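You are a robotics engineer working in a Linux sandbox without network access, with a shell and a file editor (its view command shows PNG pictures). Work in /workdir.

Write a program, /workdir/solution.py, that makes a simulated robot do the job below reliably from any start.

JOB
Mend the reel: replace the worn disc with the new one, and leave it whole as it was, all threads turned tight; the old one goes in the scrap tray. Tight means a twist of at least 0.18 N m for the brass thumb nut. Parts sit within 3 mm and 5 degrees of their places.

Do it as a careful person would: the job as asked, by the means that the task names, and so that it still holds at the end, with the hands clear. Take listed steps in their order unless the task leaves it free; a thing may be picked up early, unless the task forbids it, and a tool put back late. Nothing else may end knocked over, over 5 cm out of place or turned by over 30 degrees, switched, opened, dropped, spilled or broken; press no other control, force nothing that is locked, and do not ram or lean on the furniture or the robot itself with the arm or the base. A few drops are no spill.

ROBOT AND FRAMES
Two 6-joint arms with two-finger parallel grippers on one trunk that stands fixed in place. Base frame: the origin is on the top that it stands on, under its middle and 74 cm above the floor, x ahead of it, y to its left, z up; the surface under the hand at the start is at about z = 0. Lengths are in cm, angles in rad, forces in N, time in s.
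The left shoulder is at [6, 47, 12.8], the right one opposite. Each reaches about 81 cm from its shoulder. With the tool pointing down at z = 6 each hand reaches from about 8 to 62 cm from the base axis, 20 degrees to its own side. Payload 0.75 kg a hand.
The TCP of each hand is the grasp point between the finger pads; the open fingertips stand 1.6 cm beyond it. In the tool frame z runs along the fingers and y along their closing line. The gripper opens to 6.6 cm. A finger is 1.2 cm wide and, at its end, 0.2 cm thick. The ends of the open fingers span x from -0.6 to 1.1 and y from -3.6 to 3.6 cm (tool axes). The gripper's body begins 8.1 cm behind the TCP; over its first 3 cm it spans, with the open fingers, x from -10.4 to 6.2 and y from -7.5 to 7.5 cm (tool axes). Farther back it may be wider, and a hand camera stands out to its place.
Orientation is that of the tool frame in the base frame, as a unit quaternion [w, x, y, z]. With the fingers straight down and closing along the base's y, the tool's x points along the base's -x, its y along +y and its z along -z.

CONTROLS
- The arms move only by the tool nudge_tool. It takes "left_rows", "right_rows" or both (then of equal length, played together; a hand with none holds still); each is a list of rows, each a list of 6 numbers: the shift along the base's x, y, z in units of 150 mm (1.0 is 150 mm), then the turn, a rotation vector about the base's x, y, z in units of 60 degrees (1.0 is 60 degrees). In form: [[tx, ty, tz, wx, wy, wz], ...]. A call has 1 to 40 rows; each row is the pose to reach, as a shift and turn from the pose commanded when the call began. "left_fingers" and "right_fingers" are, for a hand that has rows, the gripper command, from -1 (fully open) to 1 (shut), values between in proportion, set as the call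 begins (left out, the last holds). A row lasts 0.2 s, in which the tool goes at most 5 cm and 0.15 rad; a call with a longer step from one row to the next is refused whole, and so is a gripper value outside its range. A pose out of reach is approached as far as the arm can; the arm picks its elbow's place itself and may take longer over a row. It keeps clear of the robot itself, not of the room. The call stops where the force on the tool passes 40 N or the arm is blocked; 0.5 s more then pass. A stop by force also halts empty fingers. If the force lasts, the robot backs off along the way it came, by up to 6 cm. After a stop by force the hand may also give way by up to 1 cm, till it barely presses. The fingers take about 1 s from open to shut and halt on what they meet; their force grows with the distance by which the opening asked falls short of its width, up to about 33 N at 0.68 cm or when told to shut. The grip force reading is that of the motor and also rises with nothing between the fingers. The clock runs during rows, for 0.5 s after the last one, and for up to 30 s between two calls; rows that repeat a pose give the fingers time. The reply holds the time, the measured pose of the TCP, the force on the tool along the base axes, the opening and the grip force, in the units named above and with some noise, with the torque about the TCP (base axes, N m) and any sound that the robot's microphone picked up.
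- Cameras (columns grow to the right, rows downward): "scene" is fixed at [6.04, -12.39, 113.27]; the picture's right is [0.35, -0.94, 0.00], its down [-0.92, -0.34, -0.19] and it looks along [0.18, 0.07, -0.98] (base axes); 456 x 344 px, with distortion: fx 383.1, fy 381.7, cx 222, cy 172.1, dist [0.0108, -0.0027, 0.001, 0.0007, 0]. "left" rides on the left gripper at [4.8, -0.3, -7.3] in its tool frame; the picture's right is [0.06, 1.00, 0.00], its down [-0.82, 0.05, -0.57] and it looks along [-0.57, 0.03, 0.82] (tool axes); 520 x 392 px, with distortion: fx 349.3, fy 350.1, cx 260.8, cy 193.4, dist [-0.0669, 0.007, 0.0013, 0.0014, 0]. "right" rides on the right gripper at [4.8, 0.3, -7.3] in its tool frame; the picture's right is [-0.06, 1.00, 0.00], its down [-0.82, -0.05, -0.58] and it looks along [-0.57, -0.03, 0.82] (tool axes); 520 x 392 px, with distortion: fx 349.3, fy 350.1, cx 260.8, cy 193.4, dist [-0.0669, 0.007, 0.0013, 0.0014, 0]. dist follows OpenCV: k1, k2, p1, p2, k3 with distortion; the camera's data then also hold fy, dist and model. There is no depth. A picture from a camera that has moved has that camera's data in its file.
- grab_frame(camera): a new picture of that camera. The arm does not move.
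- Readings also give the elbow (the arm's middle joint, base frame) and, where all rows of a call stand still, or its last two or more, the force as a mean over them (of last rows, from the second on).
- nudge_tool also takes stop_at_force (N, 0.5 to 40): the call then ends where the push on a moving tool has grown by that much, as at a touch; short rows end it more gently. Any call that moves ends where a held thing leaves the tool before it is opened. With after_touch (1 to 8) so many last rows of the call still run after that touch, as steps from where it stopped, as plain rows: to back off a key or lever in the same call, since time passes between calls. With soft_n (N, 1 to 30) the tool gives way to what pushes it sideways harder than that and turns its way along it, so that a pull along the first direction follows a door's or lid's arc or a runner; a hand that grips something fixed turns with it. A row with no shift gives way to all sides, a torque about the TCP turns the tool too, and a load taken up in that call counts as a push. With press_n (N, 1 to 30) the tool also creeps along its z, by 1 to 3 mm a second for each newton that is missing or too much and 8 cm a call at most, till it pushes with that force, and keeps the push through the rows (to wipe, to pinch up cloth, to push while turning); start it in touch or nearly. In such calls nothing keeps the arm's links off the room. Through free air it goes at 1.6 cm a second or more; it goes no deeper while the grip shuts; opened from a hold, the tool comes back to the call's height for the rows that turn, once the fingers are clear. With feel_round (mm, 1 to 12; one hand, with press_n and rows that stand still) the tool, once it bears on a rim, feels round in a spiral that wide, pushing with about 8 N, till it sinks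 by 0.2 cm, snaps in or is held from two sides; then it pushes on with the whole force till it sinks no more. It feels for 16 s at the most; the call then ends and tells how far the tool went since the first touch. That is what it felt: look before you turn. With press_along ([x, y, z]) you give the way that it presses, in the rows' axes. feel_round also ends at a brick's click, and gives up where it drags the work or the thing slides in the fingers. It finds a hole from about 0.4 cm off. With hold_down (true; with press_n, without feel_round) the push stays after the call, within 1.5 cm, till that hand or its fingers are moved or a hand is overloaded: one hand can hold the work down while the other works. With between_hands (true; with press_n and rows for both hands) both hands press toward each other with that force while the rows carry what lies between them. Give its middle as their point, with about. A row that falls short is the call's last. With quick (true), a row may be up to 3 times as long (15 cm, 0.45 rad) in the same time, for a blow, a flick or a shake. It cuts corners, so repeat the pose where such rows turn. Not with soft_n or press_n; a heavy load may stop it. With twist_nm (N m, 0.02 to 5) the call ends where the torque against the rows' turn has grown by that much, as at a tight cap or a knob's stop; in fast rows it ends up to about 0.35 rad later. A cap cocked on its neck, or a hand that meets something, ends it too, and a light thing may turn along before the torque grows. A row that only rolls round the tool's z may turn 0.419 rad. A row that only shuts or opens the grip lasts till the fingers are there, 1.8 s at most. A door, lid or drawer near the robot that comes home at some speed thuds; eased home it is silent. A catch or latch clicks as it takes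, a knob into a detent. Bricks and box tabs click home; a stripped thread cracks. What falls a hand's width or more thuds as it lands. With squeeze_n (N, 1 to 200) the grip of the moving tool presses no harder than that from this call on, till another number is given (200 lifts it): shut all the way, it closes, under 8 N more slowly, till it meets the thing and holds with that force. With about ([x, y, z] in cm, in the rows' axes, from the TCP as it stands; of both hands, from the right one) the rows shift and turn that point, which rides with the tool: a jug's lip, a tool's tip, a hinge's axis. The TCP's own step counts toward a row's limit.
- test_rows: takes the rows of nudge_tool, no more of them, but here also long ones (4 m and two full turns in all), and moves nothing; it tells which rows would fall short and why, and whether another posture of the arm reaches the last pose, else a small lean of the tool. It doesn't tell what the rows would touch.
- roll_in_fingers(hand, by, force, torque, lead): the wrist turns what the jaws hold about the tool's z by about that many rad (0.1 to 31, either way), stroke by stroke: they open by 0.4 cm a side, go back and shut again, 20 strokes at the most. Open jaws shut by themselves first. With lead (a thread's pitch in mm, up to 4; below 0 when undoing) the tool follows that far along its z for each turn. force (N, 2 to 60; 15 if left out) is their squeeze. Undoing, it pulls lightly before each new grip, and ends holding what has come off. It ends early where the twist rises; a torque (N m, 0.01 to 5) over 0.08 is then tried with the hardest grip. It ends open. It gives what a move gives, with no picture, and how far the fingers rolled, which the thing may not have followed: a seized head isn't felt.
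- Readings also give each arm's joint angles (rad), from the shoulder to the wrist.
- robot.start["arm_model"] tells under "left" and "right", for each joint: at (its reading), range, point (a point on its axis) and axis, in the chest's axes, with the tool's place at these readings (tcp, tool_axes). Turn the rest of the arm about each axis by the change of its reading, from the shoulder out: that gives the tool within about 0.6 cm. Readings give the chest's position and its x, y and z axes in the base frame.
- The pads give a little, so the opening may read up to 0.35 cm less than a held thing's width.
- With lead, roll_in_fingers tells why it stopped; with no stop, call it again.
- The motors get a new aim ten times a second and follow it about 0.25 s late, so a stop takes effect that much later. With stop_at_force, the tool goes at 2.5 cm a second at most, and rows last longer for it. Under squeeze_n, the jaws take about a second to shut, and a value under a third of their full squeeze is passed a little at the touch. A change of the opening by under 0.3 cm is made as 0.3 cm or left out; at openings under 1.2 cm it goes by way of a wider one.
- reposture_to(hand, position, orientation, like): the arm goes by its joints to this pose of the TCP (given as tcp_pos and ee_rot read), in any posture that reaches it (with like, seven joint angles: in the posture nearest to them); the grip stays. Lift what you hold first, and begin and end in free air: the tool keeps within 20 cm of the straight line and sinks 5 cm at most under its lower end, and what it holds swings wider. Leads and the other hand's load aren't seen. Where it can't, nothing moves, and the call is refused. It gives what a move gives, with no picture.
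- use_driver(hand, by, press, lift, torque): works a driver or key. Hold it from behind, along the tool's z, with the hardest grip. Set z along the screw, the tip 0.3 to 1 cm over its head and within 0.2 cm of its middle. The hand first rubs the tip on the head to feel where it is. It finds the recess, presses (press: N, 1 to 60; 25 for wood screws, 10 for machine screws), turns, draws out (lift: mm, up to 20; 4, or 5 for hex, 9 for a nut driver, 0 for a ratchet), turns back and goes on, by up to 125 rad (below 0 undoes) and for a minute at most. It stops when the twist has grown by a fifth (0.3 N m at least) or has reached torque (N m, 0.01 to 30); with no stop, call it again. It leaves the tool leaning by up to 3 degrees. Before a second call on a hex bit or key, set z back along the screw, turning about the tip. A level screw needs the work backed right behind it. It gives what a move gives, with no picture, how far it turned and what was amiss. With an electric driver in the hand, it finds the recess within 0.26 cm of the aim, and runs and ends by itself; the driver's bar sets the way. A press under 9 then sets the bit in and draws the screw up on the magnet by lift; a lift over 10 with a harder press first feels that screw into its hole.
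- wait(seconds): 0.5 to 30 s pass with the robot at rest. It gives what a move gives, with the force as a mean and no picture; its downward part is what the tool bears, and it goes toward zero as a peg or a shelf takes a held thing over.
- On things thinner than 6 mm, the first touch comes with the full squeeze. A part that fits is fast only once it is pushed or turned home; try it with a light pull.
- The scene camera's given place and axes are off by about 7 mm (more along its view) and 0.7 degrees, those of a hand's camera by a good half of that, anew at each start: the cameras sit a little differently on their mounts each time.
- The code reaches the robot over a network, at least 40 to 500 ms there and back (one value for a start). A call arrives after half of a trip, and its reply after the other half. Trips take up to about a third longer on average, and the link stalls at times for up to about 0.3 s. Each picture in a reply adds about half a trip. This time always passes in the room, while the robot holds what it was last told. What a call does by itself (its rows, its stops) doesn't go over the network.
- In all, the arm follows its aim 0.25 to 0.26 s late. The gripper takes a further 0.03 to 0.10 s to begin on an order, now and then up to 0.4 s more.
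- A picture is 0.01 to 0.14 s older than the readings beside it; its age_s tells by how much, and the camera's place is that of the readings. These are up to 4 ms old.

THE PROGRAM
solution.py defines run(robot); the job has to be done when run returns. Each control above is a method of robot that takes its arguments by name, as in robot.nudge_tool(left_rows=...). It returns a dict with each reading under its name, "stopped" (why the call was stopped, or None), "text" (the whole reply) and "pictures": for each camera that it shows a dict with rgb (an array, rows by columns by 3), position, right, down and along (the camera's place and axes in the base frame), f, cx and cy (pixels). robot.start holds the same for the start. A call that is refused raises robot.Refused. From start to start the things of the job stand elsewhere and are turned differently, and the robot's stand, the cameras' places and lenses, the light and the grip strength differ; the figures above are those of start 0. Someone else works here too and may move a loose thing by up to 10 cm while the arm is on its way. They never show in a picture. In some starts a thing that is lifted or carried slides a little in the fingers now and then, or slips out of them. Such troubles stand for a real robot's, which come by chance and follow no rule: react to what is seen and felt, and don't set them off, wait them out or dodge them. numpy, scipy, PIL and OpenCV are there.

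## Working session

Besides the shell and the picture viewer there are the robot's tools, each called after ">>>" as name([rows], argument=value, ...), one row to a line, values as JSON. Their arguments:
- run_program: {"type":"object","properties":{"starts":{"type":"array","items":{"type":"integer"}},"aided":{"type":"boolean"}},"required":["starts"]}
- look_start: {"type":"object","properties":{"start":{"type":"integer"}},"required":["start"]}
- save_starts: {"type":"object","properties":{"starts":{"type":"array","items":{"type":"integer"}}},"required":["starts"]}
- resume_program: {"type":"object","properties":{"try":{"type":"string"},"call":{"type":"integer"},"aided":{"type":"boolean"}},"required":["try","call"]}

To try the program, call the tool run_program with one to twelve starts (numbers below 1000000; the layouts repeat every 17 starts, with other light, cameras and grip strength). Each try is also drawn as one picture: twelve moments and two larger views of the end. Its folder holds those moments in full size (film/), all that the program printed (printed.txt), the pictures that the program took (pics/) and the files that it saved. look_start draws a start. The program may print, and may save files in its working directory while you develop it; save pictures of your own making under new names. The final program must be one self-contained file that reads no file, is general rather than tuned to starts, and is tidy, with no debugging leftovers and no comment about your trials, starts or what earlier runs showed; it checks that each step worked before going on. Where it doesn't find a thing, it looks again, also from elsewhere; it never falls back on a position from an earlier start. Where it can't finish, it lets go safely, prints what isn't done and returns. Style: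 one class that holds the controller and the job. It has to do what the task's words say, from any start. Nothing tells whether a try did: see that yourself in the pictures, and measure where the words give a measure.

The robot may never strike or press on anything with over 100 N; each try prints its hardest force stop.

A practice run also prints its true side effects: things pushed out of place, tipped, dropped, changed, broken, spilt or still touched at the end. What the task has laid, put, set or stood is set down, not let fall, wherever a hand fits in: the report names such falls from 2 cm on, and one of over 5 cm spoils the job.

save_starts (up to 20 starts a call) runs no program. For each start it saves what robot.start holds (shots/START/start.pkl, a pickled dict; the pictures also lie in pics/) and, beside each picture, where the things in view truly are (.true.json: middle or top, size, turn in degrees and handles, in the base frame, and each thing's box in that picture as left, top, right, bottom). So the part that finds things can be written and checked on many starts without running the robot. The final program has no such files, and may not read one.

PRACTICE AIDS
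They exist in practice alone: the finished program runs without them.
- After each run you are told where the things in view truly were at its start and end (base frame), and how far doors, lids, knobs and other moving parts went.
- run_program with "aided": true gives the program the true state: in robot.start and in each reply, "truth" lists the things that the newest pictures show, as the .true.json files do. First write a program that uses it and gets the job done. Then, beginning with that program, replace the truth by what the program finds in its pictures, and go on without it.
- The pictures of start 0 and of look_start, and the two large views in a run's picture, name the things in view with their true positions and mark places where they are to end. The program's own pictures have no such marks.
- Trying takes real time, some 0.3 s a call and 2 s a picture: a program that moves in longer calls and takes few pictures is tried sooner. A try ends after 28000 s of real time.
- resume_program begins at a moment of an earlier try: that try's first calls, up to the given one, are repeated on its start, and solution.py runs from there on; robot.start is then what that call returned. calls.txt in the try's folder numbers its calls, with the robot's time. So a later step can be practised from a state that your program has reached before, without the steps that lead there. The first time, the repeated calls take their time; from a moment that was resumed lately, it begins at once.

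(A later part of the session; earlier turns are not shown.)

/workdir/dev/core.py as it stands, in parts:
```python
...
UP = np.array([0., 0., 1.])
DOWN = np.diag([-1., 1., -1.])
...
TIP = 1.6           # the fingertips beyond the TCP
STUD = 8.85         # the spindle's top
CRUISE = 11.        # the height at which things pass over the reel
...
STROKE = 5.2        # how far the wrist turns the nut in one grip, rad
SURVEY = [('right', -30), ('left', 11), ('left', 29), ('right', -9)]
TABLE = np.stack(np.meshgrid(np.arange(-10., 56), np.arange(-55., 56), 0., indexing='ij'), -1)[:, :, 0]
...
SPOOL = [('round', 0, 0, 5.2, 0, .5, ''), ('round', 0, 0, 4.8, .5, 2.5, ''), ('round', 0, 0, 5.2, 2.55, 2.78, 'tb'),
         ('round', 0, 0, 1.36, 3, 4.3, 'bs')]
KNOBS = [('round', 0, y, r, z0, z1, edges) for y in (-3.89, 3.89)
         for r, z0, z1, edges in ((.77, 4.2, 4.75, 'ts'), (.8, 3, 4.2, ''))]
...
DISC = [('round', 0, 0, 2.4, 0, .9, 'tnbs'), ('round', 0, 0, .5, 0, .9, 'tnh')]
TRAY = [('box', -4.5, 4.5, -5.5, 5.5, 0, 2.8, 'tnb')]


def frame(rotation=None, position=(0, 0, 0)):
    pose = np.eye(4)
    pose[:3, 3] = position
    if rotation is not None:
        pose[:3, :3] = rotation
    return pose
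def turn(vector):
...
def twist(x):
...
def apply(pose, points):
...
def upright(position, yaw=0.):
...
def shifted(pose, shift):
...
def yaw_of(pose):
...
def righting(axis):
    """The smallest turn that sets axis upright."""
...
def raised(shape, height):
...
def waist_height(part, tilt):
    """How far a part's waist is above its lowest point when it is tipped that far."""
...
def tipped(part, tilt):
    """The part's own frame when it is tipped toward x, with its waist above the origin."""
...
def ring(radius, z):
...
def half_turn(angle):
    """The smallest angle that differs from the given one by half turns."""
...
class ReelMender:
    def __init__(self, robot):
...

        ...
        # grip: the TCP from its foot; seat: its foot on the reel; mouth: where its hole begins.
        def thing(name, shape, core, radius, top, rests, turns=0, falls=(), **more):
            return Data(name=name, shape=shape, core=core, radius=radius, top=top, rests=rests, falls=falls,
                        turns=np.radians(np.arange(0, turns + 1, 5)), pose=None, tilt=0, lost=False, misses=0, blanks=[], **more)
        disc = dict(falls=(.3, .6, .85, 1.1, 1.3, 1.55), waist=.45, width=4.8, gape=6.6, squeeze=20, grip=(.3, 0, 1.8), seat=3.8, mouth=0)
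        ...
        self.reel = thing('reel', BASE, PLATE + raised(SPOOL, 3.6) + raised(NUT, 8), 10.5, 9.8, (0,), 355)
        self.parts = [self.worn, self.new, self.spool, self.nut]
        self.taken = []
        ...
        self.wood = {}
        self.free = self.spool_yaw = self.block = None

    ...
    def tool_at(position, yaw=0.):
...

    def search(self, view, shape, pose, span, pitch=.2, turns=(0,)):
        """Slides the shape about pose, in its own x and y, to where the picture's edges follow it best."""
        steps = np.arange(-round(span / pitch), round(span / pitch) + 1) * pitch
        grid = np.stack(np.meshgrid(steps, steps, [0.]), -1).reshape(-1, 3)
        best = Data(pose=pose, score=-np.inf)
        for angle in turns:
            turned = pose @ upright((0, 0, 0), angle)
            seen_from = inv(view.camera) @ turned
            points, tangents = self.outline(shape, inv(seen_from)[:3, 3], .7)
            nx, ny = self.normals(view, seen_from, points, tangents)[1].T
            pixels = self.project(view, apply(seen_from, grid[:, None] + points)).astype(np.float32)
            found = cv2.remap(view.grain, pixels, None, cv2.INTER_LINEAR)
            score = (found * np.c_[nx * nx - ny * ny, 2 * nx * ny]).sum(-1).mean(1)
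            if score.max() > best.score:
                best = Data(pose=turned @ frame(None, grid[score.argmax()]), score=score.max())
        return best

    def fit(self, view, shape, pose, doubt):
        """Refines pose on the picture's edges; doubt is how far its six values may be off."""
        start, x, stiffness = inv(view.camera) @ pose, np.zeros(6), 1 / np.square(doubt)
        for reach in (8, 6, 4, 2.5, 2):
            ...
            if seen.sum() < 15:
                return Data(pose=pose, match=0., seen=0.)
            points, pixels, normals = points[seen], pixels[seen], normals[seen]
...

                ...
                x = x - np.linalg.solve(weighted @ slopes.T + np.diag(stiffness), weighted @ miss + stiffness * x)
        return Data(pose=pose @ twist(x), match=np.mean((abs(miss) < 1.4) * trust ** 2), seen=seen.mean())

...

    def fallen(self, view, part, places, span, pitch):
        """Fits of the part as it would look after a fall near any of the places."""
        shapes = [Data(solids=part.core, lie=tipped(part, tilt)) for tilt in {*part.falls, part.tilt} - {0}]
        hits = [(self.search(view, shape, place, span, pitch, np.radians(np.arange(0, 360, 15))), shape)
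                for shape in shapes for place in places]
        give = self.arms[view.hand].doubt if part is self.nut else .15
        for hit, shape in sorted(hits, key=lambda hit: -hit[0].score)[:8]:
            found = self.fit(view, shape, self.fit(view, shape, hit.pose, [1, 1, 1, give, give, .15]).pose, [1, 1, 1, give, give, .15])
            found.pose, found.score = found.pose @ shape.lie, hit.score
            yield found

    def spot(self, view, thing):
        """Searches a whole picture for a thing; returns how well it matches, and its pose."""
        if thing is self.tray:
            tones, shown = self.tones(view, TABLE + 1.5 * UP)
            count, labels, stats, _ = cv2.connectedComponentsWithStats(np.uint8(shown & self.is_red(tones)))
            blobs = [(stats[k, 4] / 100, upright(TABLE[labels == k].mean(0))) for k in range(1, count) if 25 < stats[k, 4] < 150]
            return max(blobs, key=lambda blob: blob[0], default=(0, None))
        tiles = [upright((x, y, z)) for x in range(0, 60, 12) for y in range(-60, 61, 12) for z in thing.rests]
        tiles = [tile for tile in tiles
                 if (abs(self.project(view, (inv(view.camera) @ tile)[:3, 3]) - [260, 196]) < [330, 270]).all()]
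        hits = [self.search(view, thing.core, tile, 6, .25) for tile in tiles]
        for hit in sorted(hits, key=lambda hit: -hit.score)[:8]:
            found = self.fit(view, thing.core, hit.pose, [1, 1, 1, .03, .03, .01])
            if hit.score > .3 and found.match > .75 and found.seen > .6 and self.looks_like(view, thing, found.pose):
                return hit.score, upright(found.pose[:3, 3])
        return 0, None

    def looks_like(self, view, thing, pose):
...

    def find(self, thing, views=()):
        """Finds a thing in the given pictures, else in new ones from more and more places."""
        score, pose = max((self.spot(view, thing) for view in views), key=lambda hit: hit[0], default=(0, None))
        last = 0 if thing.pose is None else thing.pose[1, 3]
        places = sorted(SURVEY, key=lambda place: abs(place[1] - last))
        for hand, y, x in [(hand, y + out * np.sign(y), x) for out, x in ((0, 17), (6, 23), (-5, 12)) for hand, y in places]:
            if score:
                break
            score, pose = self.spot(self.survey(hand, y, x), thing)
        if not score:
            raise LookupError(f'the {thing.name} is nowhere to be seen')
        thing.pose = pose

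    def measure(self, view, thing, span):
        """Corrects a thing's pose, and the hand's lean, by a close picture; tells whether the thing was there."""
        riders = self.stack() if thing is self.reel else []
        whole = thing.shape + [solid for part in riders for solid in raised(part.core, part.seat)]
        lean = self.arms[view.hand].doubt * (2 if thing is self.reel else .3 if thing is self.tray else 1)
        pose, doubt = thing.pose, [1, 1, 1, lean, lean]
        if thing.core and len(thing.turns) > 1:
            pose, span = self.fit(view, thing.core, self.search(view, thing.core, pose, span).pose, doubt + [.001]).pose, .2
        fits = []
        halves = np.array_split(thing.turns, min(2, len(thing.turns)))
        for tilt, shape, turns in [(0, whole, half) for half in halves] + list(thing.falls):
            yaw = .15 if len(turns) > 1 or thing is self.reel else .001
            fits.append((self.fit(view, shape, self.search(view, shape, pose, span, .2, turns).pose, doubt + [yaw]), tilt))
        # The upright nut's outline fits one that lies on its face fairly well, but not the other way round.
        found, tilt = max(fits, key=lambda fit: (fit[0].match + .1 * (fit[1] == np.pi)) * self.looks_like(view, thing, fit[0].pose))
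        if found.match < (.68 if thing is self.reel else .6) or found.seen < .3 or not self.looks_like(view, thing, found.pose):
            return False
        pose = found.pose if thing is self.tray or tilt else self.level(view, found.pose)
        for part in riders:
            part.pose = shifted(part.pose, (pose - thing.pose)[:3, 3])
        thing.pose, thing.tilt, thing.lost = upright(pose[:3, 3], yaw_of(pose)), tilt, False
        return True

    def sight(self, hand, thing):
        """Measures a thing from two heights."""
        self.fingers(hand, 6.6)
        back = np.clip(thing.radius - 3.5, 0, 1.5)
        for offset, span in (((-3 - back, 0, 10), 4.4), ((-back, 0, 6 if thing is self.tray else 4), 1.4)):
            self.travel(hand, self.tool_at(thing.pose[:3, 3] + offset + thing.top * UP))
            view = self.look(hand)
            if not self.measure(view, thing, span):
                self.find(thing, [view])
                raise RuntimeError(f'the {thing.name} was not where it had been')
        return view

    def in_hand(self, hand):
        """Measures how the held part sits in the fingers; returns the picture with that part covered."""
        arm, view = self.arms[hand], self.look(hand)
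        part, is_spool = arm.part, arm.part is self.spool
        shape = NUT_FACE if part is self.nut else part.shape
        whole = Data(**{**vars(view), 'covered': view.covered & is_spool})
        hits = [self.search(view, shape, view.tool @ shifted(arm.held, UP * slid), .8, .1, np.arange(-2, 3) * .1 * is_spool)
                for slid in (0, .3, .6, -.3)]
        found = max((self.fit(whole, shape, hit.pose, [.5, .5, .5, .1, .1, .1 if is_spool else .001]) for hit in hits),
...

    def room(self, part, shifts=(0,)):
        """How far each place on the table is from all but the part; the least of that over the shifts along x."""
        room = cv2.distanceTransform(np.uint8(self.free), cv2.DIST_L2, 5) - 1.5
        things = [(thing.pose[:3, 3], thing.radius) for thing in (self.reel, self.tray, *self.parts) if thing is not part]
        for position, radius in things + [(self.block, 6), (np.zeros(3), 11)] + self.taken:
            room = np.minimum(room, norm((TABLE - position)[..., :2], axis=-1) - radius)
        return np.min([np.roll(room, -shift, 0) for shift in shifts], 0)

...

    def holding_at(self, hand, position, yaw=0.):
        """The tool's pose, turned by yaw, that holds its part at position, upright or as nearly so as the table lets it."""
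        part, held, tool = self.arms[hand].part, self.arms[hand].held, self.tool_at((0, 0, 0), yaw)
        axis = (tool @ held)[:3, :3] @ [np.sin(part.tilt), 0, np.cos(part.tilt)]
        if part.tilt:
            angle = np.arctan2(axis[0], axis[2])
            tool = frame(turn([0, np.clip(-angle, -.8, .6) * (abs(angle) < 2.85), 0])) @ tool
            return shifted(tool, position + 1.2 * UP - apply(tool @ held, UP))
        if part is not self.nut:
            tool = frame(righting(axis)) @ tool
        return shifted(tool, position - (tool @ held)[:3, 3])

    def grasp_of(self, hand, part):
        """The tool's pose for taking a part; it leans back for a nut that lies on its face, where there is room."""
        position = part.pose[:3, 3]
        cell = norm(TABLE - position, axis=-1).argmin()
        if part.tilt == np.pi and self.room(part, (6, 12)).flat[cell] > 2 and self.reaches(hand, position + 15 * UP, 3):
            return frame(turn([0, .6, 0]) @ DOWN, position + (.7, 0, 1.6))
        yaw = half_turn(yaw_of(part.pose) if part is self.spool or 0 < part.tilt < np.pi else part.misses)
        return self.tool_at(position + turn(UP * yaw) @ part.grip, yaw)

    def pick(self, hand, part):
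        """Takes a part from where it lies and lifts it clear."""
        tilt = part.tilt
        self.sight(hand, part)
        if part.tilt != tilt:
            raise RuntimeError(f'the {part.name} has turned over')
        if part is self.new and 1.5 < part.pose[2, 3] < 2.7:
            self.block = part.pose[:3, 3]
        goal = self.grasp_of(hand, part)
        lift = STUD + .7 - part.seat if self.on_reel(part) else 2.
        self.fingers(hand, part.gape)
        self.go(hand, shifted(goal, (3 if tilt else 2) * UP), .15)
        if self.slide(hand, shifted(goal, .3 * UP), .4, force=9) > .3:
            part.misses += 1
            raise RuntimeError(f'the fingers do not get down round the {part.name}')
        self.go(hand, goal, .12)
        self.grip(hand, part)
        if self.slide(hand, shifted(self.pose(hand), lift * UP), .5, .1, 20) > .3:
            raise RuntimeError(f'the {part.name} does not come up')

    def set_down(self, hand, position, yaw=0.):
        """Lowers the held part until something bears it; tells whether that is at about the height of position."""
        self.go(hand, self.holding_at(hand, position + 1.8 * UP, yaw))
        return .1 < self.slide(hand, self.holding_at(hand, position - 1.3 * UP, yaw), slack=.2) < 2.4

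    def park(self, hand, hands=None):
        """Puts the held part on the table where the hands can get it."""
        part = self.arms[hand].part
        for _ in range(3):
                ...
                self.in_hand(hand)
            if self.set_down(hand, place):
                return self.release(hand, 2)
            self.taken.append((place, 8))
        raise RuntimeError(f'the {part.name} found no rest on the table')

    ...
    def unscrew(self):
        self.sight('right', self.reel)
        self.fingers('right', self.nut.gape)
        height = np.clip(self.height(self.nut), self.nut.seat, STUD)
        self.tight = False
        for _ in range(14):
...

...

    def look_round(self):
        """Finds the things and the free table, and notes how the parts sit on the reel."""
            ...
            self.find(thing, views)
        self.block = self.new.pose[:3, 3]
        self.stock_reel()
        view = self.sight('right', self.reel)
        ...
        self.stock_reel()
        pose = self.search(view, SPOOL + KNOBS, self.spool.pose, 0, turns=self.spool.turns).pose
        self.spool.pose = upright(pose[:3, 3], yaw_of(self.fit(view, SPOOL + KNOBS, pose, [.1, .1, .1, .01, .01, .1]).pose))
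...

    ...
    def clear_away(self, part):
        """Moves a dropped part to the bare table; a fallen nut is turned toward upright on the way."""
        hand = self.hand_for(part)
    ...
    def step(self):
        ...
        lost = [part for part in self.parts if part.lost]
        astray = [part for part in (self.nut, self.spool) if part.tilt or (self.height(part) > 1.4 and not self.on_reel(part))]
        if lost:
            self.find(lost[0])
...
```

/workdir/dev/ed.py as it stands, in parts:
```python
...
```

View /workdir/viz/m.png

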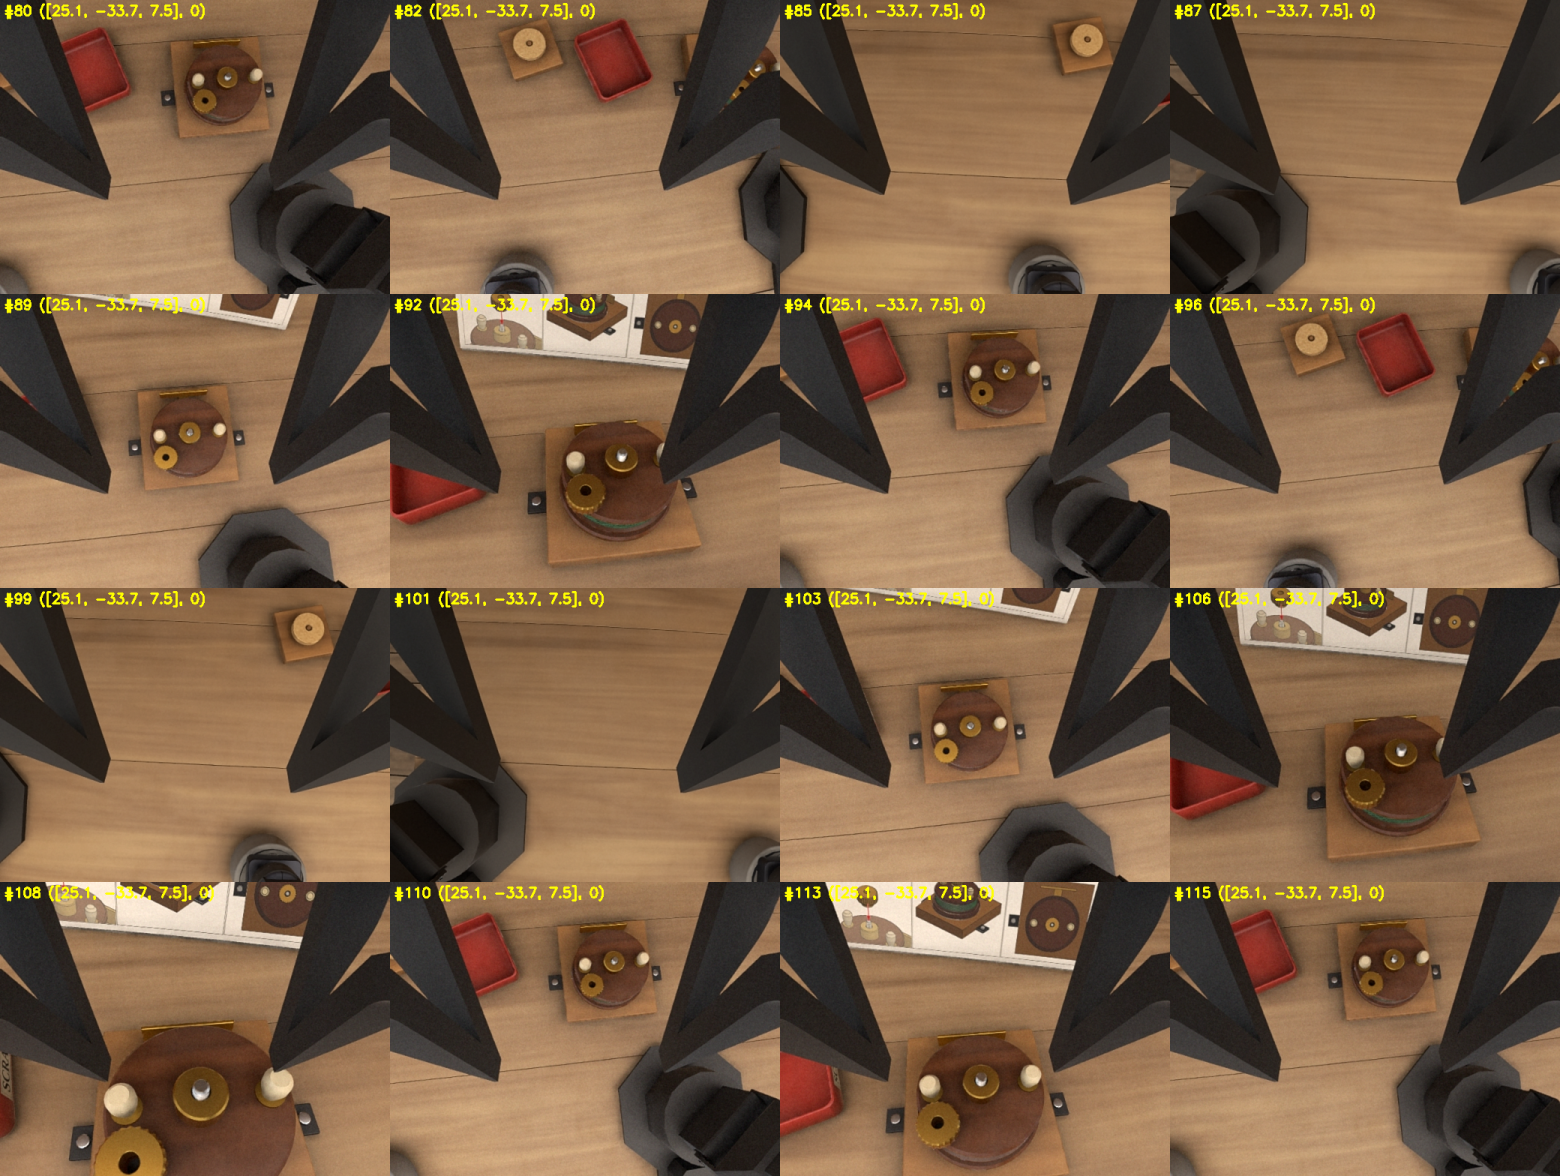

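```bash
cd /workdir/dev && cat > t.py <<'E'
from ed import Ed
e=Ed()
e.rep('''TRAY = [('box', -4.5, 4.5, -5.5, 5.5, 0, 2.8, 'tnb')]
''','''TRAY = [('box', -4.5, 4.5, -5.5, 5.5, 0, 2.8, 'tnb')]
WALLS = [('box', *x, *y, 0, 2.8, '') for x, y in (((-4.6, -4), (-5.5, 5.5)), ((4, 4.6), (-5.5, 5.5)),
                                                  ((-4.5, 4.5), (-5.6, -5)), ((-4.5, 4.5), (5, 5.6)))]
BLOCK = [('round', 0, 0, 4, 0, 1.9, '')]
# Points of a finger, from the middle of its pad's line.
FINGER = np.array([(.3 + x * (.5 + .3 * back), y * (.15 + .45 * back), TIP - back)
                   for back in (0, 1, 2, 3, 4.5) for x in (-1, 0, 1) for y in (0, .5, 1)])
''')
e.rep('''turns=0, falls=(), **more):
            return Data(name=name, shape=shape, core=core, radius=radius, top=top, rests=rests, falls=falls,
''','''turns=0, falls=(), waist=0, **more):
            return Data(name=name, shape=shape, core=core, radius=radius, top=top, rests=rests, falls=falls, waist=waist,
''')
e.rep('''        self.parts = [self.worn''','''        self.block = thing('block', BLOCK, None, 6, 2.2, (0,))
        self.parts = [self.worn''')
e.rep("self.free = self.spool_yaw = self.block = None","self.free = self.spool_yaw = None")
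e.method('search','''
    def search(self, view, shape, pose, span, pitch=.2, turns=(0,)):
        """Slides the shape about pose, in its own x and y; returns the poses where the picture's edges follow it best."""
        steps = np.arange(-round(span / pitch), round(span / pitch) + 1) * pitch
        grid = np.stack(np.meshgrid(steps, steps, [0.]), -1).reshape(-1, 3)
        origins, scores = np.float32(apply(inv(view.camera) @ pose, grid)), []
        for angle in turns:
            seen_from = inv(view.camera) @ pose @ upright((0, 0, 0), angle)
            points, tangents = self.outline(shape, inv(seen_from)[:3, 3], .7)
            nx, ny = self.normals(view, seen_from, points, tangents)[1].T
            pixels = self.project(view, origins[:, None] + np.float32(points @ seen_from[:3, :3].T))
            found = cv2.remap(view.grain, np.float32(pixels), None, cv2.INTER_LINEAR)
            scores.append(found.reshape(len(grid), -1) @ np.float32([nx * nx - ny * ny, 2 * nx * ny]).T.ravel() / len(nx))
        best, choice, hits = np.max(scores, 0), np.argmax(scores, 0), []
        while len(hits) < 3 and np.isfinite(best.max()):
            cell = best.argmax()
            hits.append(Data(shape=shape, pose=pose @ upright(grid[cell], turns[choice[cell]]), score=best[cell]))
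            best[norm(grid - grid[cell], axis=1) < 2] = -np.inf
        return hits
''')
e.rep("return Data(pose=pose, match=0., seen=0.)","return Data(pose=pose, tilt=0, match=0., seen=0.)")
e.rep("return Data(pose=pose @ twist(x), match=","return Data(pose=pose @ twist(x), tilt=0, match=")
e.method('survey','''
    def survey(self, hand, y, x=17, lean=.55):
        """A picture from high above, looking about straight down."""
        self.travel(hand, frame(turn([0, lean, 0]) @ DOWN, [x, y, 32]), 1)
        self.arms[hand].parked = abs(y) > 25
        if self.arms[hand].mount is None:
            self.calibrate(hand)
        return self.look(hand)
''')
e.method('fallen','''
    def fallen(self, view, part, places, span, pitch):
        """Fits of a part that lies tipped over near any of the places; their poses stand upright below its waist."""
        hits = [hit for tilt in {*part.falls, part.tilt} - {0} for place in places
                for hit in self.search(view, Data(solids=part.core, lie=tipped(part, tilt)), place, span, pitch, AROUND)]
        give = self.arms[view.hand].doubt if part is self.nut else .15
        for hit in sorted(hits, key=lambda hit: -hit.score)[:6 + 2 * len(places)]:
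            found = hit
            for _ in range(2):
                found = self.fit(view, hit.shape, found.pose, [1, 1, 1, give, give, .15])
            x, y, z = (found.pose @ hit.shape.lie)[:3, 2]
            waist, found.tilt = apply(found.pose @ hit.shape.lie, part.waist * UP), np.arctan2(np.hypot(x, y), z)
            found.pose = upright(waist - waist_height(part, found.tilt) * UP, np.arctan2(y, x))
            if found.tilt > .12 and found.seen > .6:
                yield found
''')
e.rep('''SURVEY = [''','''AROUND = np.radians(np.arange(0, 360, 15))
SURVEY = [''')
e.rep('''        tiles = [upright((x, y, z)) for x in range(0, 60, 12) for y in range(-60, 61, 12) for z in thing.rests]
        tiles = [tile for tile in tiles
                 if (abs(self.project(view, (inv(view.camera) @ tile)[:3, 3]) - [260, 196]) < [330, 270]).all()]
        hits = [self.search(view, thing.core, tile, 6, .25) for tile in tiles]
        for hit in sorted(hits, key=lambda hit: -hit.score)[:8]:
            found = self.fit(view, thing.core, hit.pose, [1, 1, 1, .03, .03, .01])
            if hit.score > .3 and found.match > .75 and found.seen > .6 and self.looks_like(view, thing, found.pose):
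                return hit.score, upright(found.pose[:3, 3])
        return 0, None
''','''
        def tiles(heights):
            poses = [upright((x, y, z)) for x in range(0, 60, 12) for y in range(-60, 61, 12) for z in heights]
            return [pose for pose in poses
                    if (abs(self.project(view, (inv(view.camera) @ pose)[:3, 3]) - [260, 196]) < [330, 270]).all()]

        def credible(found):
            blanks = sum(norm((found.pose - blank)[:2, 3]) < 2.5 for blank in thing.blanks)
            return found.match > (.85 if found.tilt else .75) and found.seen > .6 and blanks < 2 and \\
                self.looks_like(view, thing, found)
        hits = [hit for tile in tiles(thing.rests) for hit in self.search(view, thing.core, tile, 6, .25)]
        for hit in sorted(hits, key=lambda hit: -hit.score)[:12]:
            found = self.fit(view, thing.core, hit.pose, [1, 1, 1, .03, .03, .01])
            if hit.score > .3 and credible(found):
                return hit.score, upright(found.pose[:3, 3])
        if thing.lost:
            places = tiles(thing.rests if thing is self.nut else (0,))
            for found in filter(credible, self.fallen(view, thing, places, 6, .25 if thing is self.nut else .35)):
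                return found.match, found.pose
        return 0, None
''')
e.method('looks_like','''
    def looks_like(self, view, thing, found):
        """Tells the parts from the leaflet's drawings, the nut from wood and the spool's hub, and the discs apart."""
        def tints(points):
            tones, shown = self.tones(view, points)
            return tones[shown], tones[shown] - self.wood[view.hand]
        if thing not in self.parts:
            return True
        around = tints(apply(found.pose, ring(thing.radius + .7, 0)))[1]
        if np.sum(around @ [1, 0, -1] < -.2) > .6 * len(around):
            return False
        pose = found.pose @ tipped(thing, found.tilt)
        face, tint = tints(apply(pose, ring(1 if thing.width < 4 else 1.4, thing.waist)))
        yellow = tint @ [0, 1, -1]
        if thing is self.nut:
            eye, middle = apply(inv(self.spool.pose), [view.camera[:3, 3], apply(pose, thing.waist * UP)])
            if any(self.hides(solid, eye, middle[None], .8)[0] for solid in SPOOL + KNOBS):
                return False
        due = yellow < -.03 if thing is self.worn else (yellow > .05) & (yellow < .25) if thing is self.new else \\
            (yellow > .2) | (face[:, 1] > 5.5)
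        return np.sum(due) > .5 * len(face)
''')
e.method('find','''
    def find(self, thing, views=()):
        """Finds a thing in the given pictures, else in new ones from more and more places."""
        score, pose = max((self.spot(view, thing) for view in views), key=lambda hit: hit[0], default=(0, None))
        last = 0 if thing.pose is None else thing.pose[1, 3]
        for out, x, lean in ((0, 17, .55), (6, 19, .35), (-5, 12, .55)):
            for hand, y in sorted(SURVEY, key=lambda place: abs(place[1] - last)):
                if not score:
                    score, pose = self.spot(self.survey(hand, y + out * np.sign(y), x, lean), thing)
        if not score:
            raise LookupError(f'the {thing.name} is nowhere to be seen')
        thing.pose = pose
''')
e.method('measure','''
    def measure(self, view, thing, span):
        """Corrects a thing's pose, and the hand's lean, by a close picture; tells whether the thing was there."""
        riders = self.stack() if thing is self.reel else []
        whole = thing.shape + [solid for part in riders for solid in raised(part.core, part.seat)]
        lean = self.arms[view.hand].doubt * (2 if thing is self.reel else .3 if thing is self.tray else 1)
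        pose, doubt, fits = thing.pose, [1, 1, 1, lean, lean], list(self.fallen(view, thing, [thing.pose], span, .2))
        if thing.core and len(thing.turns) > 1:
            pose, span = self.fit(view, thing.core, self.search(view, thing.core, pose, span)[0].pose, doubt + [.001]).pose, .2
        for turns in np.array_split(thing.turns, min(2, len(thing.turns))):
            yaw = .15 if len(turns) > 1 or thing is self.reel else .001
            fits += [self.fit(view, whole, hit.pose, doubt + [yaw]) for hit in self.search(view, whole, pose, span, .2, turns)]
        fits = [found for found in fits if found.match > (.68 if thing is self.reel else .6) and found.seen > .3 and
                self.looks_like(view, thing, found)]
        if not fits:
            return False
        # A tilt lets an outline fit more easily. The upright nut's also fits one on its face, but not the other way round.
        found = max(fits, key=lambda found: found.match + (.1 if found.tilt > 2.8 else -.05 if found.tilt else 0))
        pose = found.pose if thing is self.tray or found.tilt else self.level(view, found.pose)
        for part in riders:
            part.pose = shifted(part.pose, (pose - thing.pose)[:3, 3])
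        thing.pose, thing.tilt, thing.lost = upright(pose[:3, 3], yaw_of(pose)), found.tilt, False
        return True
''')
e.method('sight','''
    def sight(self, hand, thing):
        """Measures a thing from two heights."""
        self.fingers(hand, 6.6)
        back = np.clip(thing.radius - 3.5, 0, 1.5)
        for offset, span in (((-3 - back, 0, 10), 4.4), ((-back, 0, 6 if thing is self.tray else 4), 1.4)):
            goal = self.tool_at(thing.pose[:3, 3] + offset + (thing.top + thing.radius * np.sin(thing.tilt)) * UP)
            self.travel(hand, shifted(goal, self.hindrance(goal, 6.6, thing, 1) * UP))
            view = self.look(hand)
            if not self.measure(view, thing, span):
                thing.lost = thing in self.parts
                thing.blanks.append(thing.pose)
                self.find(thing, [view])
                raise RuntimeError(f'the {thing.name} was not where it had been')
        thing.blanks.clear()
        return view
''')
e.rep('''        hits = [self.search(view, shape, view.tool @ shifted(arm.held, UP * slid), .8, .1, np.arange(-2, 3) * .1 * is_spool)
''','''        hits = [self.search(view, shape, view.tool @ shifted(arm.held, UP * slid), .8, .1, np.arange(-2, 3) * .1 * is_spool)[0]
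''')
e.rep("self.search(view, SPOOL + KNOBS, self.spool.pose, 0, turns=self.spool.turns).pose","self.search(view, SPOOL + KNOBS, self.spool.pose, 0, turns=self.spool.turns)[0].pose")
e.rep('''        things = [(thing.pose[:3, 3], thing.radius) for thing in (self.reel, self.tray, *self.parts) if thing is not part]
        for position, radius in things + [(self.block, 6), (np.zeros(3), 11)] + self.taken:
''','''        things = [(thing.pose[:3, 3], thing.radius) for thing in self.others(part)]
        for position, radius in things + [(np.zeros(3), 11)] + self.taken:
''')
e.rep('''    def room(self, part''','''    def others(self, part):
        """The things whose places are known, but for the part."""
        return [thing for thing in (self.reel, self.tray, self.block, *self.parts) if thing is not part and not thing.lost]

    def hindrance(self, tool, width, part, margin=.15):
        """How much higher the tool has to be for its fingers to keep that far from all things but the part."""
        points = apply(tool, np.vstack([(FINGER + [0, width / 2, 0]) * [1, side, 1] for side in (-1, 1)])) - margin * UP
        rises = [0.]
        for thing in self.others(part):
            local = apply(inv(thing.pose), points)
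            for solid in WALLS if thing is self.tray else thing.shape:
                rises.extend(solid[-2] - local[self.hides(solid, 1e4 * UP, local, margin), 2])
        return max(rises)

    def room(self, part''')
e.rep("        self.block = self.new.pose[:3, 3]\n","        self.block.pose = upright(self.new.pose[:3, 3] * [1, 1, 0])\n")
e.method('holding_at','''
    def holding_at(self, hand, position, yaw=0.):
        """The tool's pose, turned by yaw, that holds its part at position, upright or as nearly so as the table lets it."""
        part, held, tool = self.arms[hand].part, self.arms[hand].held, self.tool_at((0, 0, 0), yaw)
        held = held @ tipped(part, part.tilt)
        axis = (tool @ held)[:3, 2]
        if part.tilt:
            angle = np.arctan2(axis[0], axis[2])
            lean = np.clip(-angle, -.8, .6) * (abs(angle) < 2.85)
            tool = frame(turn([0, lean, 0])) @ tool
            return shifted(tool, position + waist_height(part, abs(angle + lean)) * UP - apply(tool @ held, part.waist * UP))
        if part is not self.nut:
            tool = frame(righting(axis)) @ tool
        return shifted(tool, position - (tool @ held)[:3, 3])
''')
e.method('grasp_of','''
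    def grasp_of(self, hand, part):
        """The tool's pose for taking a part across its round, with the fingers clear of what stands near it."""
        position = part.pose[:3, 3]
        cell = norm(TABLE - position, axis=-1).argmin()
        if part.tilt > 2.8 and self.room(part, (6, 12)).flat[cell] > 2 and self.reaches(hand, position + 15 * UP, 3):
            return frame(turn([0, .6, 0]) @ DOWN, position + (.7, 0, 1.45))
        grip = np.r_[part.grip[:2], max(part.grip[2], waist_height(part, part.tilt) + .7)]
        if part is self.spool or 0 < part.tilt < 2.8:
            downhill = (0, .4, .7) if part.tilt else (0,)
            choices = [(half_turn(yaw_of(part.pose)), aside, aside) for aside in downhill[part.misses % len(downhill):]]
        else:
            choices = [(yaw, 0, .1 * abs(yaw - half_turn(part.misses))) for yaw in np.arange(-6, 7) * .26]
        grasps = []
        for yaw, aside, cost in choices:
            tool = self.tool_at(apply(part.pose, (aside, 0, 0)) + turn(UP * yaw) @ grip, yaw)
            rise = self.hindrance(tool, part.gape, part)
            grasps.append((cost + 2 * rise, shifted(tool, min(rise, .7 if part.tilt else .3) * UP)))
        return min(grasps, key=lambda grasp: grasp[0])[1]
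''')
e.method('pick','''
    def pick(self, hand, part):
        """Takes a part from where it lies and lifts it clear."""
        tilt = part.tilt
        self.sight(hand, part)
        if abs(part.tilt - tilt) > .12 + .2 * bool(tilt):
            raise RuntimeError(f'the {part.name} has turned over')
        if part is self.new and 1.5 < part.pose[2, 3] < 2.7 and not self.hindrance(self.tool_at(part.pose[:3, 3]), 0, self.block):
            self.block.pose = upright(part.pose[:3, 3] * [1, 1, 0])
        goal = self.grasp_of(hand, part)
        lift = STUD + .7 - part.seat if self.on_reel(part) else 2.
        self.fingers(hand, part.gape)
        if abs(yaw_of(goal)) > .3 and not self.on_reel(part):
            self.rise(hand, CRUISE)
            self.go(hand, shifted(goal, max(3, CRUISE - goal[2, 3]) * UP), 1)
        self.go(hand, shifted(goal, max(3 if tilt else 2, self.hindrance(goal, part.gape, part, .5)) * UP), .15)
        if self.slide(hand, shifted(goal, .3 * UP), .4, force=9) > .3:
            part.misses += 1
            raise RuntimeError(f'the fingers do not get down round the {part.name}')
        self.go(hand, goal, .12)
        self.grip(hand, part)
        if self.slide(hand, shifted(self.pose(hand), lift * UP), .5, .1, 20) > .3:
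            raise RuntimeError(f'the {part.name} does not come up')
''')
e.method('set_down','''
    def set_down(self, hand, position, yaw=0.):
        """Lowers the held part until something bears it; tells whether that is at about the height of position."""
        part = self.arms[hand].part
        swing = part.radius * np.sin(part.tilt) / 2
        self.go(hand, self.holding_at(hand, position + (1.8 + swing) * UP, yaw))
        return .1 < self.slide(hand, self.holding_at(hand, position - 1.3 * UP, yaw), slack=.2) < 2.4 + swing
''')
e.rep('''            if self.set_down(hand, place):
                return self.release(hand, 2)
''','''            if self.set_down(hand, place):
                part.pose = upright(place) if part.tilt else part.pose
                return self.release(hand, 2)
''')
e.rep('''        self.fingers('right', self.nut.gape)
        height = np.clip(self.height(self.nut), self.nut.seat, STUD)
''','''        self.go('right', self.tool_at(self.reel.pose[:3, 3] + 13.5 * UP))
        self.fingers('right', self.nut.gape)
        height = np.clip(self.height(self.nut), self.nut.seat, STUD)
''')
e.rep('''        astray = [part for part in (self.nut, self.spool) if part.tilt or (self.height(part) > 1.4 and not self.on_reel(part))]
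''','''        astray = [part for part in self.parts[::-1] if self.astray(part)]
''')
e.rep('''    def look_round(self):''','''    def astray(self, part):
        """Tells whether a fall has left the part tipped over, or on top of something that it is in the way of."""
        if part is self.worn and self.scrapped():
            return False
        return part.tilt > 0 or (part in self.parts[2:] and self.height(part) > 1.4 and not self.on_reel(part))

    def look_round(self):''')
e.rep('a fallen nut is turned toward upright on the way','one that has tipped over is turned toward upright on the way')
e.save()
E
python t.py && grep -n "thing not in self.parts\|in self.parts" core.py
```

```text
581:        if thing not in self.parts:
641:                thing.lost = thing in self.parts
896:        return [part for part in self.parts if self.on_reel(part)]
911:        return part.tilt > 0 or (part in self.parts[2:] and self.height(part) > 1.4 and not self.on_reel(part))
1033:        lost = [part for part in self.parts if part.lost]
1034:        astray = [part for part in self.parts[::-1] if self.astray(part)]
1056:        jobs += [(self.on_reel(part) and self.seated(part), f'the {part.name} is not in its place') for part in self.parts[1:]]
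```

```bash
cd /workdir/dev && cat > t.py <<'E'
from ed import Ed
e=Ed()
e.rep('''        if thing not in self.parts:
            return True
''','''        if not thing.falls:
            return True
''')
e.rep("thing.lost = thing in self.parts","thing.lost = bool(thing.falls)")
e.rep("return part.tilt > 0 or (part in self.parts[2:] and self.height(part) > 1.4 and not self.on_reel(part))",
      "return part.tilt > 0 or (part.core is not DISC and self.height(part) > 1.4 and not self.on_reel(part))")
e.rep(" and not self.hindrance(self.tool_at(part.pose[:3, 3]), 0, self.block):",":")
e.rep("face, tint = tints(apply(pose, ring(1 if thing.width < 4 else 1.4, thing.waist)))","face, tint = tints(apply(pose, ring(.3 + .47 * thing.radius, thing.waist)))")
e.rep("return np.sum(due) > .5 * len(face)","return thing is self.spool or np.sum(due) > .5 * len(face)")
e.save()
E
python t.py && cat > reg.py <<'E'
import sys,glob,time; sys.path.insert(0,'/workdir/dev')
from off import *
from multiprocessing import Pool
cv2.setNumThreads(1)
NAMES={'worn disc':'worn','new disc':'new','walnut spool':'spool','brass thumb nut':'nut'}
def one(run):
    out=[]; m=Off(run); m.survey_views(); rng=np.random.default_rng(1)
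    L=open(run+'/log.txt').read().split('\n'); cur=None; todo={}
    for l in L:
        w=l.split()
        if len(w)>3 and w[1]=='>' and w[2] in('sight','check'): cur=' '.join(w[4:-2])
        elif len(w)>3 and w[1]=='>' and w[2]!='find': cur=None
        if len(w)>2 and w[1]=='fit' and cur in('nut','spool','worn disc','new disc'): todo[int(w[0][1:])]=cur
    for n,name in todo.items():
        v=m.at(n); T={NAMES[t['name']]:t for t in m.now['truth'] if t['name'] in NAMES}
        key=name.split()[0]
        if key not in T: continue
        part=getattr(m,key); t=T[key]; c=np.array(t['centre'])
        if norm((c-v.tool[:3,3])[:2])>6.5: continue
        m.spool.pose=upright(np.array(T['spool']['centre'])-2.5*UP) if 'spool' in T else upright((99,99,0))
        m.reel.pose=upright((99,99,0)); m.arms[v.hand].doubt=.012
        part.pose=upright(c-part.top/2*UP+rng.normal(0,.3,3)); part.tilt=0
        high=v.tool[2,3]-c[2]>8; t0=time.time()
        ok=m.measure(v,part,4.4 if high else 2.4); tt=t['tilt'] if key in('nut','spool') else min(t['tilt'],180-t['tilt'])
        out.append((run[-11:],n,key,high,ok,tt,np.degrees(part.tilt),time.time()-t0))
    return out
R=sum(Pool(2).map(one,sorted(sum((glob.glob('/workdir/runs/%s_start*'%a) for a in sys.argv[1:]),[]))),[])
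print(len(R),'time %.1f'%np.mean([r[-1] for r in R]),'tilted',sum(r[5]>6 for r in R))
for r in R:
    if not r[4] or abs(r[5]-r[6])>6: print(*r[:6],'%.0f'%r[6])
E
time OMP_NUM_THREADS=1 python reg.py 018 026
```

```text
352 time 0.9 tilted 6
018_start13 278 new True True 0 7
018_start17 215 worn True True 0 14
018_start17 261 worn False True 1 52
018_start18 218 worn True True 0 15
018_start21 265 worn False True 0 8
018_start26 212 worn True True 0 17
018_start31 260 worn False True 0 7
/026_start1 290 worn True True 0 15
/026_start1 342 worn False True 0 8
/026_start6 206 worn True True 0 17
/026_start7 136 spool True True 25 18
/026_start7 142 spool True True 25 16
/026_start7 148 spool True True 25 18
/026_start7 154 spool True True 25 18
/026_start7 160 spool True True 25 17
/026_start7 166 spool True True 25 15
real	2m56.149s
user	5m41.142s
sys	0m2.237s
```

```bash
cd /workdir/dev && cat > t2.py <<'E'
import sys,glob,time; sys.path.insert(0,'/workdir/dev')
from off import *
ims=[]
for run,n,key in [('018_start13',278,'new'),('018_start17',215,'worn'),('018_start17',261,'worn'),('018_start18',218,'worn'),('018_start21',265,'worn'),('018_start26',212,'worn'),('018_start31',260,'worn'),('026_start1',290,'worn'),('026_start1',342,'worn'),('026_start6',206,'worn'),('026_start7',136,'spool'),('026_start7',166,'spool')]:
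    m=Off('/workdir/runs/'+run); m.survey_views(); v=m.at(n); part=getattr(m,key)
    t=[t for t in m.now['truth'] if t['name'].endswith(part.name)][0]; c=np.array(t['centre']); m.arms[v.hand].doubt=.012
    p=upright(c-part.top/2*UP)
    u=m.fit(v,part.core,m.search(v,part.core,p,4.4)[0].pose,[1,1,1,.012,.012,.001])
    F=[f for f in m.fallen(v,part,[p],4.4,.2) if m.looks_like(v,part,f)]
    print(run,n,v.hand,'up %.2f %.2f'%(u.match,u.seen),m.looks_like(v,part,u),u.pose[:3,3]-p[:3,3],' '.join('%.2f/%d'%(f.match,np.degrees(f.tilt)) for f in F))
    ims.append(m.draw(v,part.core,u.pose,2,1.5,(0,0,part.waist,130)))
    f=max(F,key=lambda f:f.match,default=u); ims.append(m.draw(v,part.core,f.pose@tipped(part,f.tilt),2,1.5,(0,0,part.waist,130)))
mont(ims,'/workdir/viz/m.png',6)
E
python t2.py
```

```text
018_start13 278 right up 0.87 1.00 True [-0.09  0.24 -0.08] 0.93/6 0.78/19 0.52/59 0.80/26 0.55/61
018_start17 215 left up 0.79 1.00 True [ 0.29 -0.8  -0.21] 0.96/14 0.93/15 0.87/34 0.56/60
018_start17 261 left up 0.99 0.87 True [-0.05 -0.56 -0.22] 0.56/19 0.66/51 0.71/51 0.35/73 0.36/33
018_start18 218 left up 0.82 1.00 True [ 0.48 -0.49 -0.54] 0.96/14 0.97/16 0.81/37 0.74/45 0.74/45 0.49/77
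018_start21 265 left up 0.91 1.00 True [ 0.11 -0.01 -0.12] 0.99/8 0.44/72 0.43/62 0.89/19 0.50/68 0.43/63 0.70/61 0.83/27
018_start26 212 left up 0.88 1.00 True [ 0.97 -0.7  -0.05] 0.97/17 0.94/18 0.81/30 0.84/40 0.69/53 0.53/81
018_start31 260 left up 0.93 1.00 True [-0.54 -0.62 -0.04] 0.93/7 0.75/59 0.58/62 0.82/22 0.74/37 0.41/66 0.41/84 0.26/75
026_start1 290 left up 0.88 1.00 True [ 0.43 -0.56 -0.52] 0.99/15 0.88/21 0.84/34 0.80/40 0.66/57 0.56/87 0.27/74
026_start1 342 left up 0.91 1.00 True [-0.24 -1.07 -0.49] 1.00/7 0.75/69 0.57/37 0.74/71 0.83/60 0.61/37 0.90/58 0.49/62
026_start6 206 left up 0.91 1.00 True [ 1.2   0.53 -0.24] 1.00/16 1.00/16 0.82/30 0.69/47 0.74/46 0.45/88
026_start7 136 right up 0.56 1.00 True [-0.29  1.82 -0.17] 0.52/17 0.67/16 0.52/24 0.55/37 0.36/19 0.41/36 0.49/35
026_start7 166 right up 0.50 1.00 True [-0.36  1.77  0.  ] 0.57/19 0.57/14 0.47/30 0.56/38 0.44/8 0.41/37 0.39/27 0.33/17
```

View /workdir/viz/m.png

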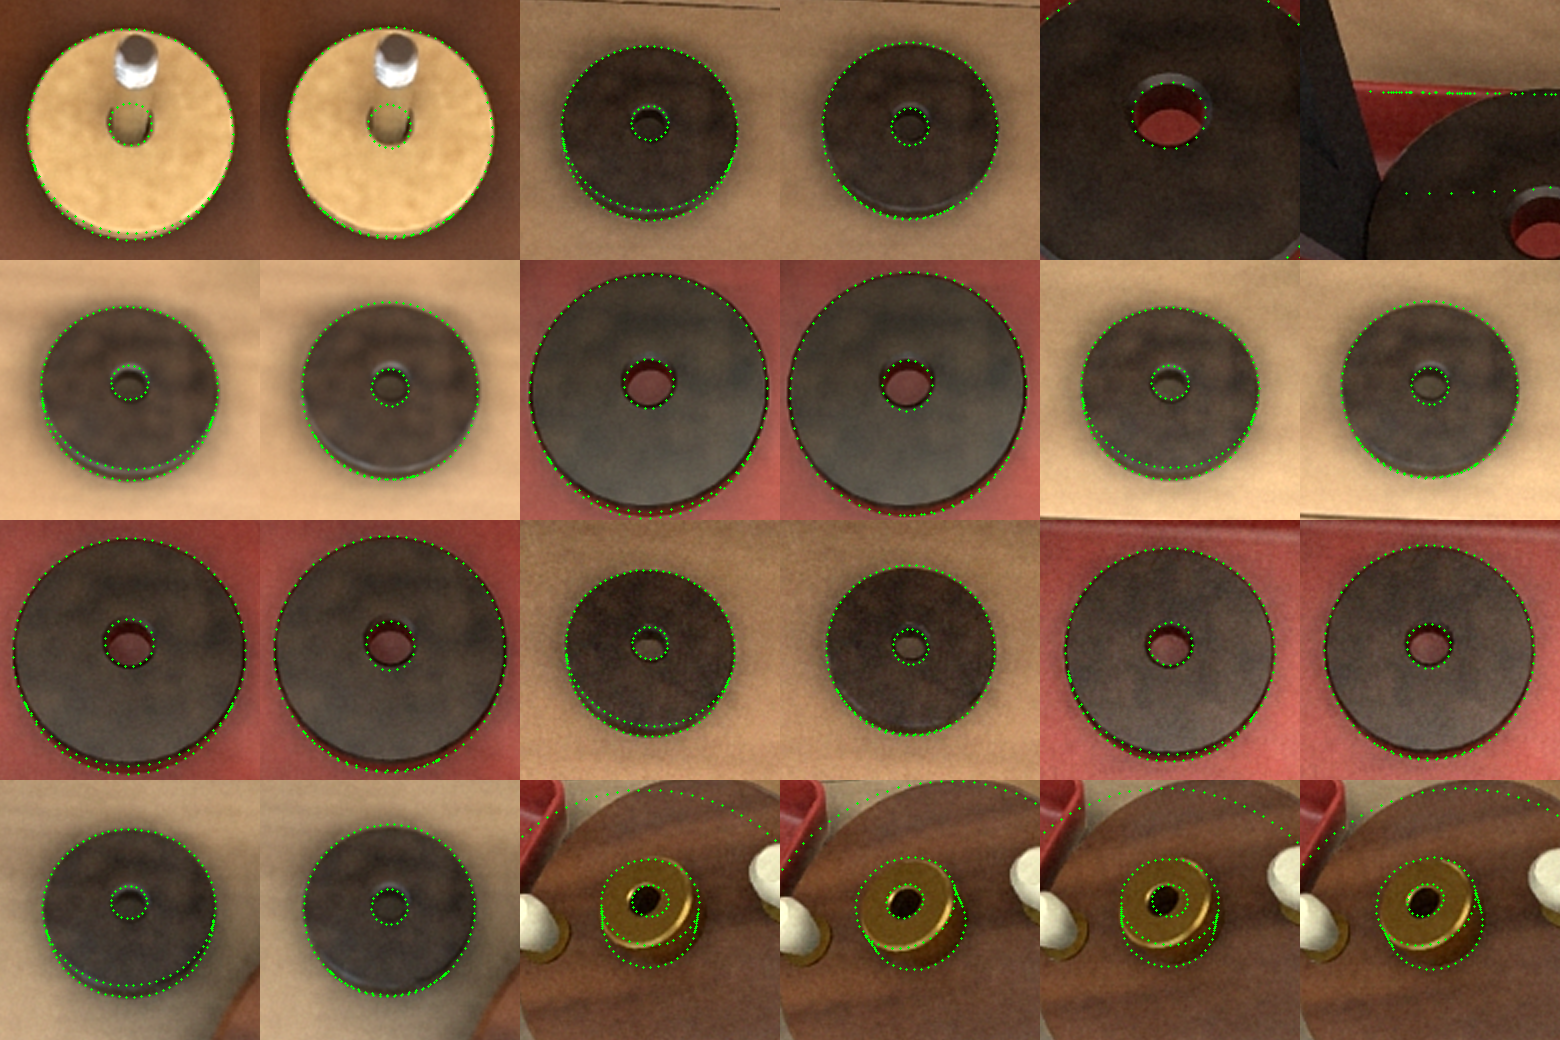

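```bash
cd /workdir/dev && cat > t.py <<'E'
from ed import Ed
e=Ed()
e.method('measure','''
    def measure(self, view, thing, span):
        """Corrects a thing's pose, and the hand's lean, by a close picture; tells whether the thing was there."""
        def merit(found):
            """A tilt lets an outline fit more easily; but the upright nut's also fits a nut that lies on its face."""
            if found.match < (.68 if thing is self.reel else .6) or found.seen < .3 or not self.looks_like(view, thing, found):
                return 0
            return found.match + (.1 if found.tilt > 2.8 else -.05 if thing is self.nut else -.2) * (found.tilt > 0)
        riders = self.stack() if thing is self.reel else []
        whole = thing.shape + [solid for part in riders for solid in raised(part.core, part.seat)]
        lean = self.arms[view.hand].doubt * (2 if thing is self.reel else .3 if thing is self.tray else 1)
        pose, near, doubt, fits = thing.pose, span, [1, 1, 1, lean, lean], []
        if thing.core and len(thing.turns) > 1:
            pose, near = self.fit(view, thing.core, self.search(view, thing.core, pose, span)[0].pose, doubt + [.001]).pose, .2
        for turns in np.array_split(thing.turns, min(2, len(thing.turns))):
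            yaw = .15 if len(turns) > 1 or thing is self.reel else .001
            fits += [self.fit(view, whole, hit.pose, doubt + [yaw]) for hit in self.search(view, whole, pose, near, .2, turns)]
        if thing is self.nut or max(map(merit, fits)) < .8:
            height = thing.pose[2, 3]
            fits += self.fallen(view, thing, [thing.pose, shifted(thing.pose, -height * UP)][:1 + (.5 < abs(height) < 3)], span, .2)
        found = max(fits, key=merit)
        if merit(found) < .6:
            return False
        pose = found.pose if thing is self.tray or found.tilt else self.level(view, found.pose)
        for part in riders:
            part.pose = shifted(part.pose, (pose - thing.pose)[:3, 3])
        thing.pose, thing.tilt, thing.lost = upright(pose[:3, 3], yaw_of(pose)), found.tilt, False
        return True
''')
e.save()
E
python t.py && time OMP_NUM_THREADS=1 python reg.py 017 018 025 026
```

```text
478 time 0.4 tilted 63
025_start24 249 nut True True 90 180
025_start24 443 nut True True 50 90
025_start24 449 nut True True 50 90
real	1m52.542s
user	3m32.497s
sys	0m1.559s
```

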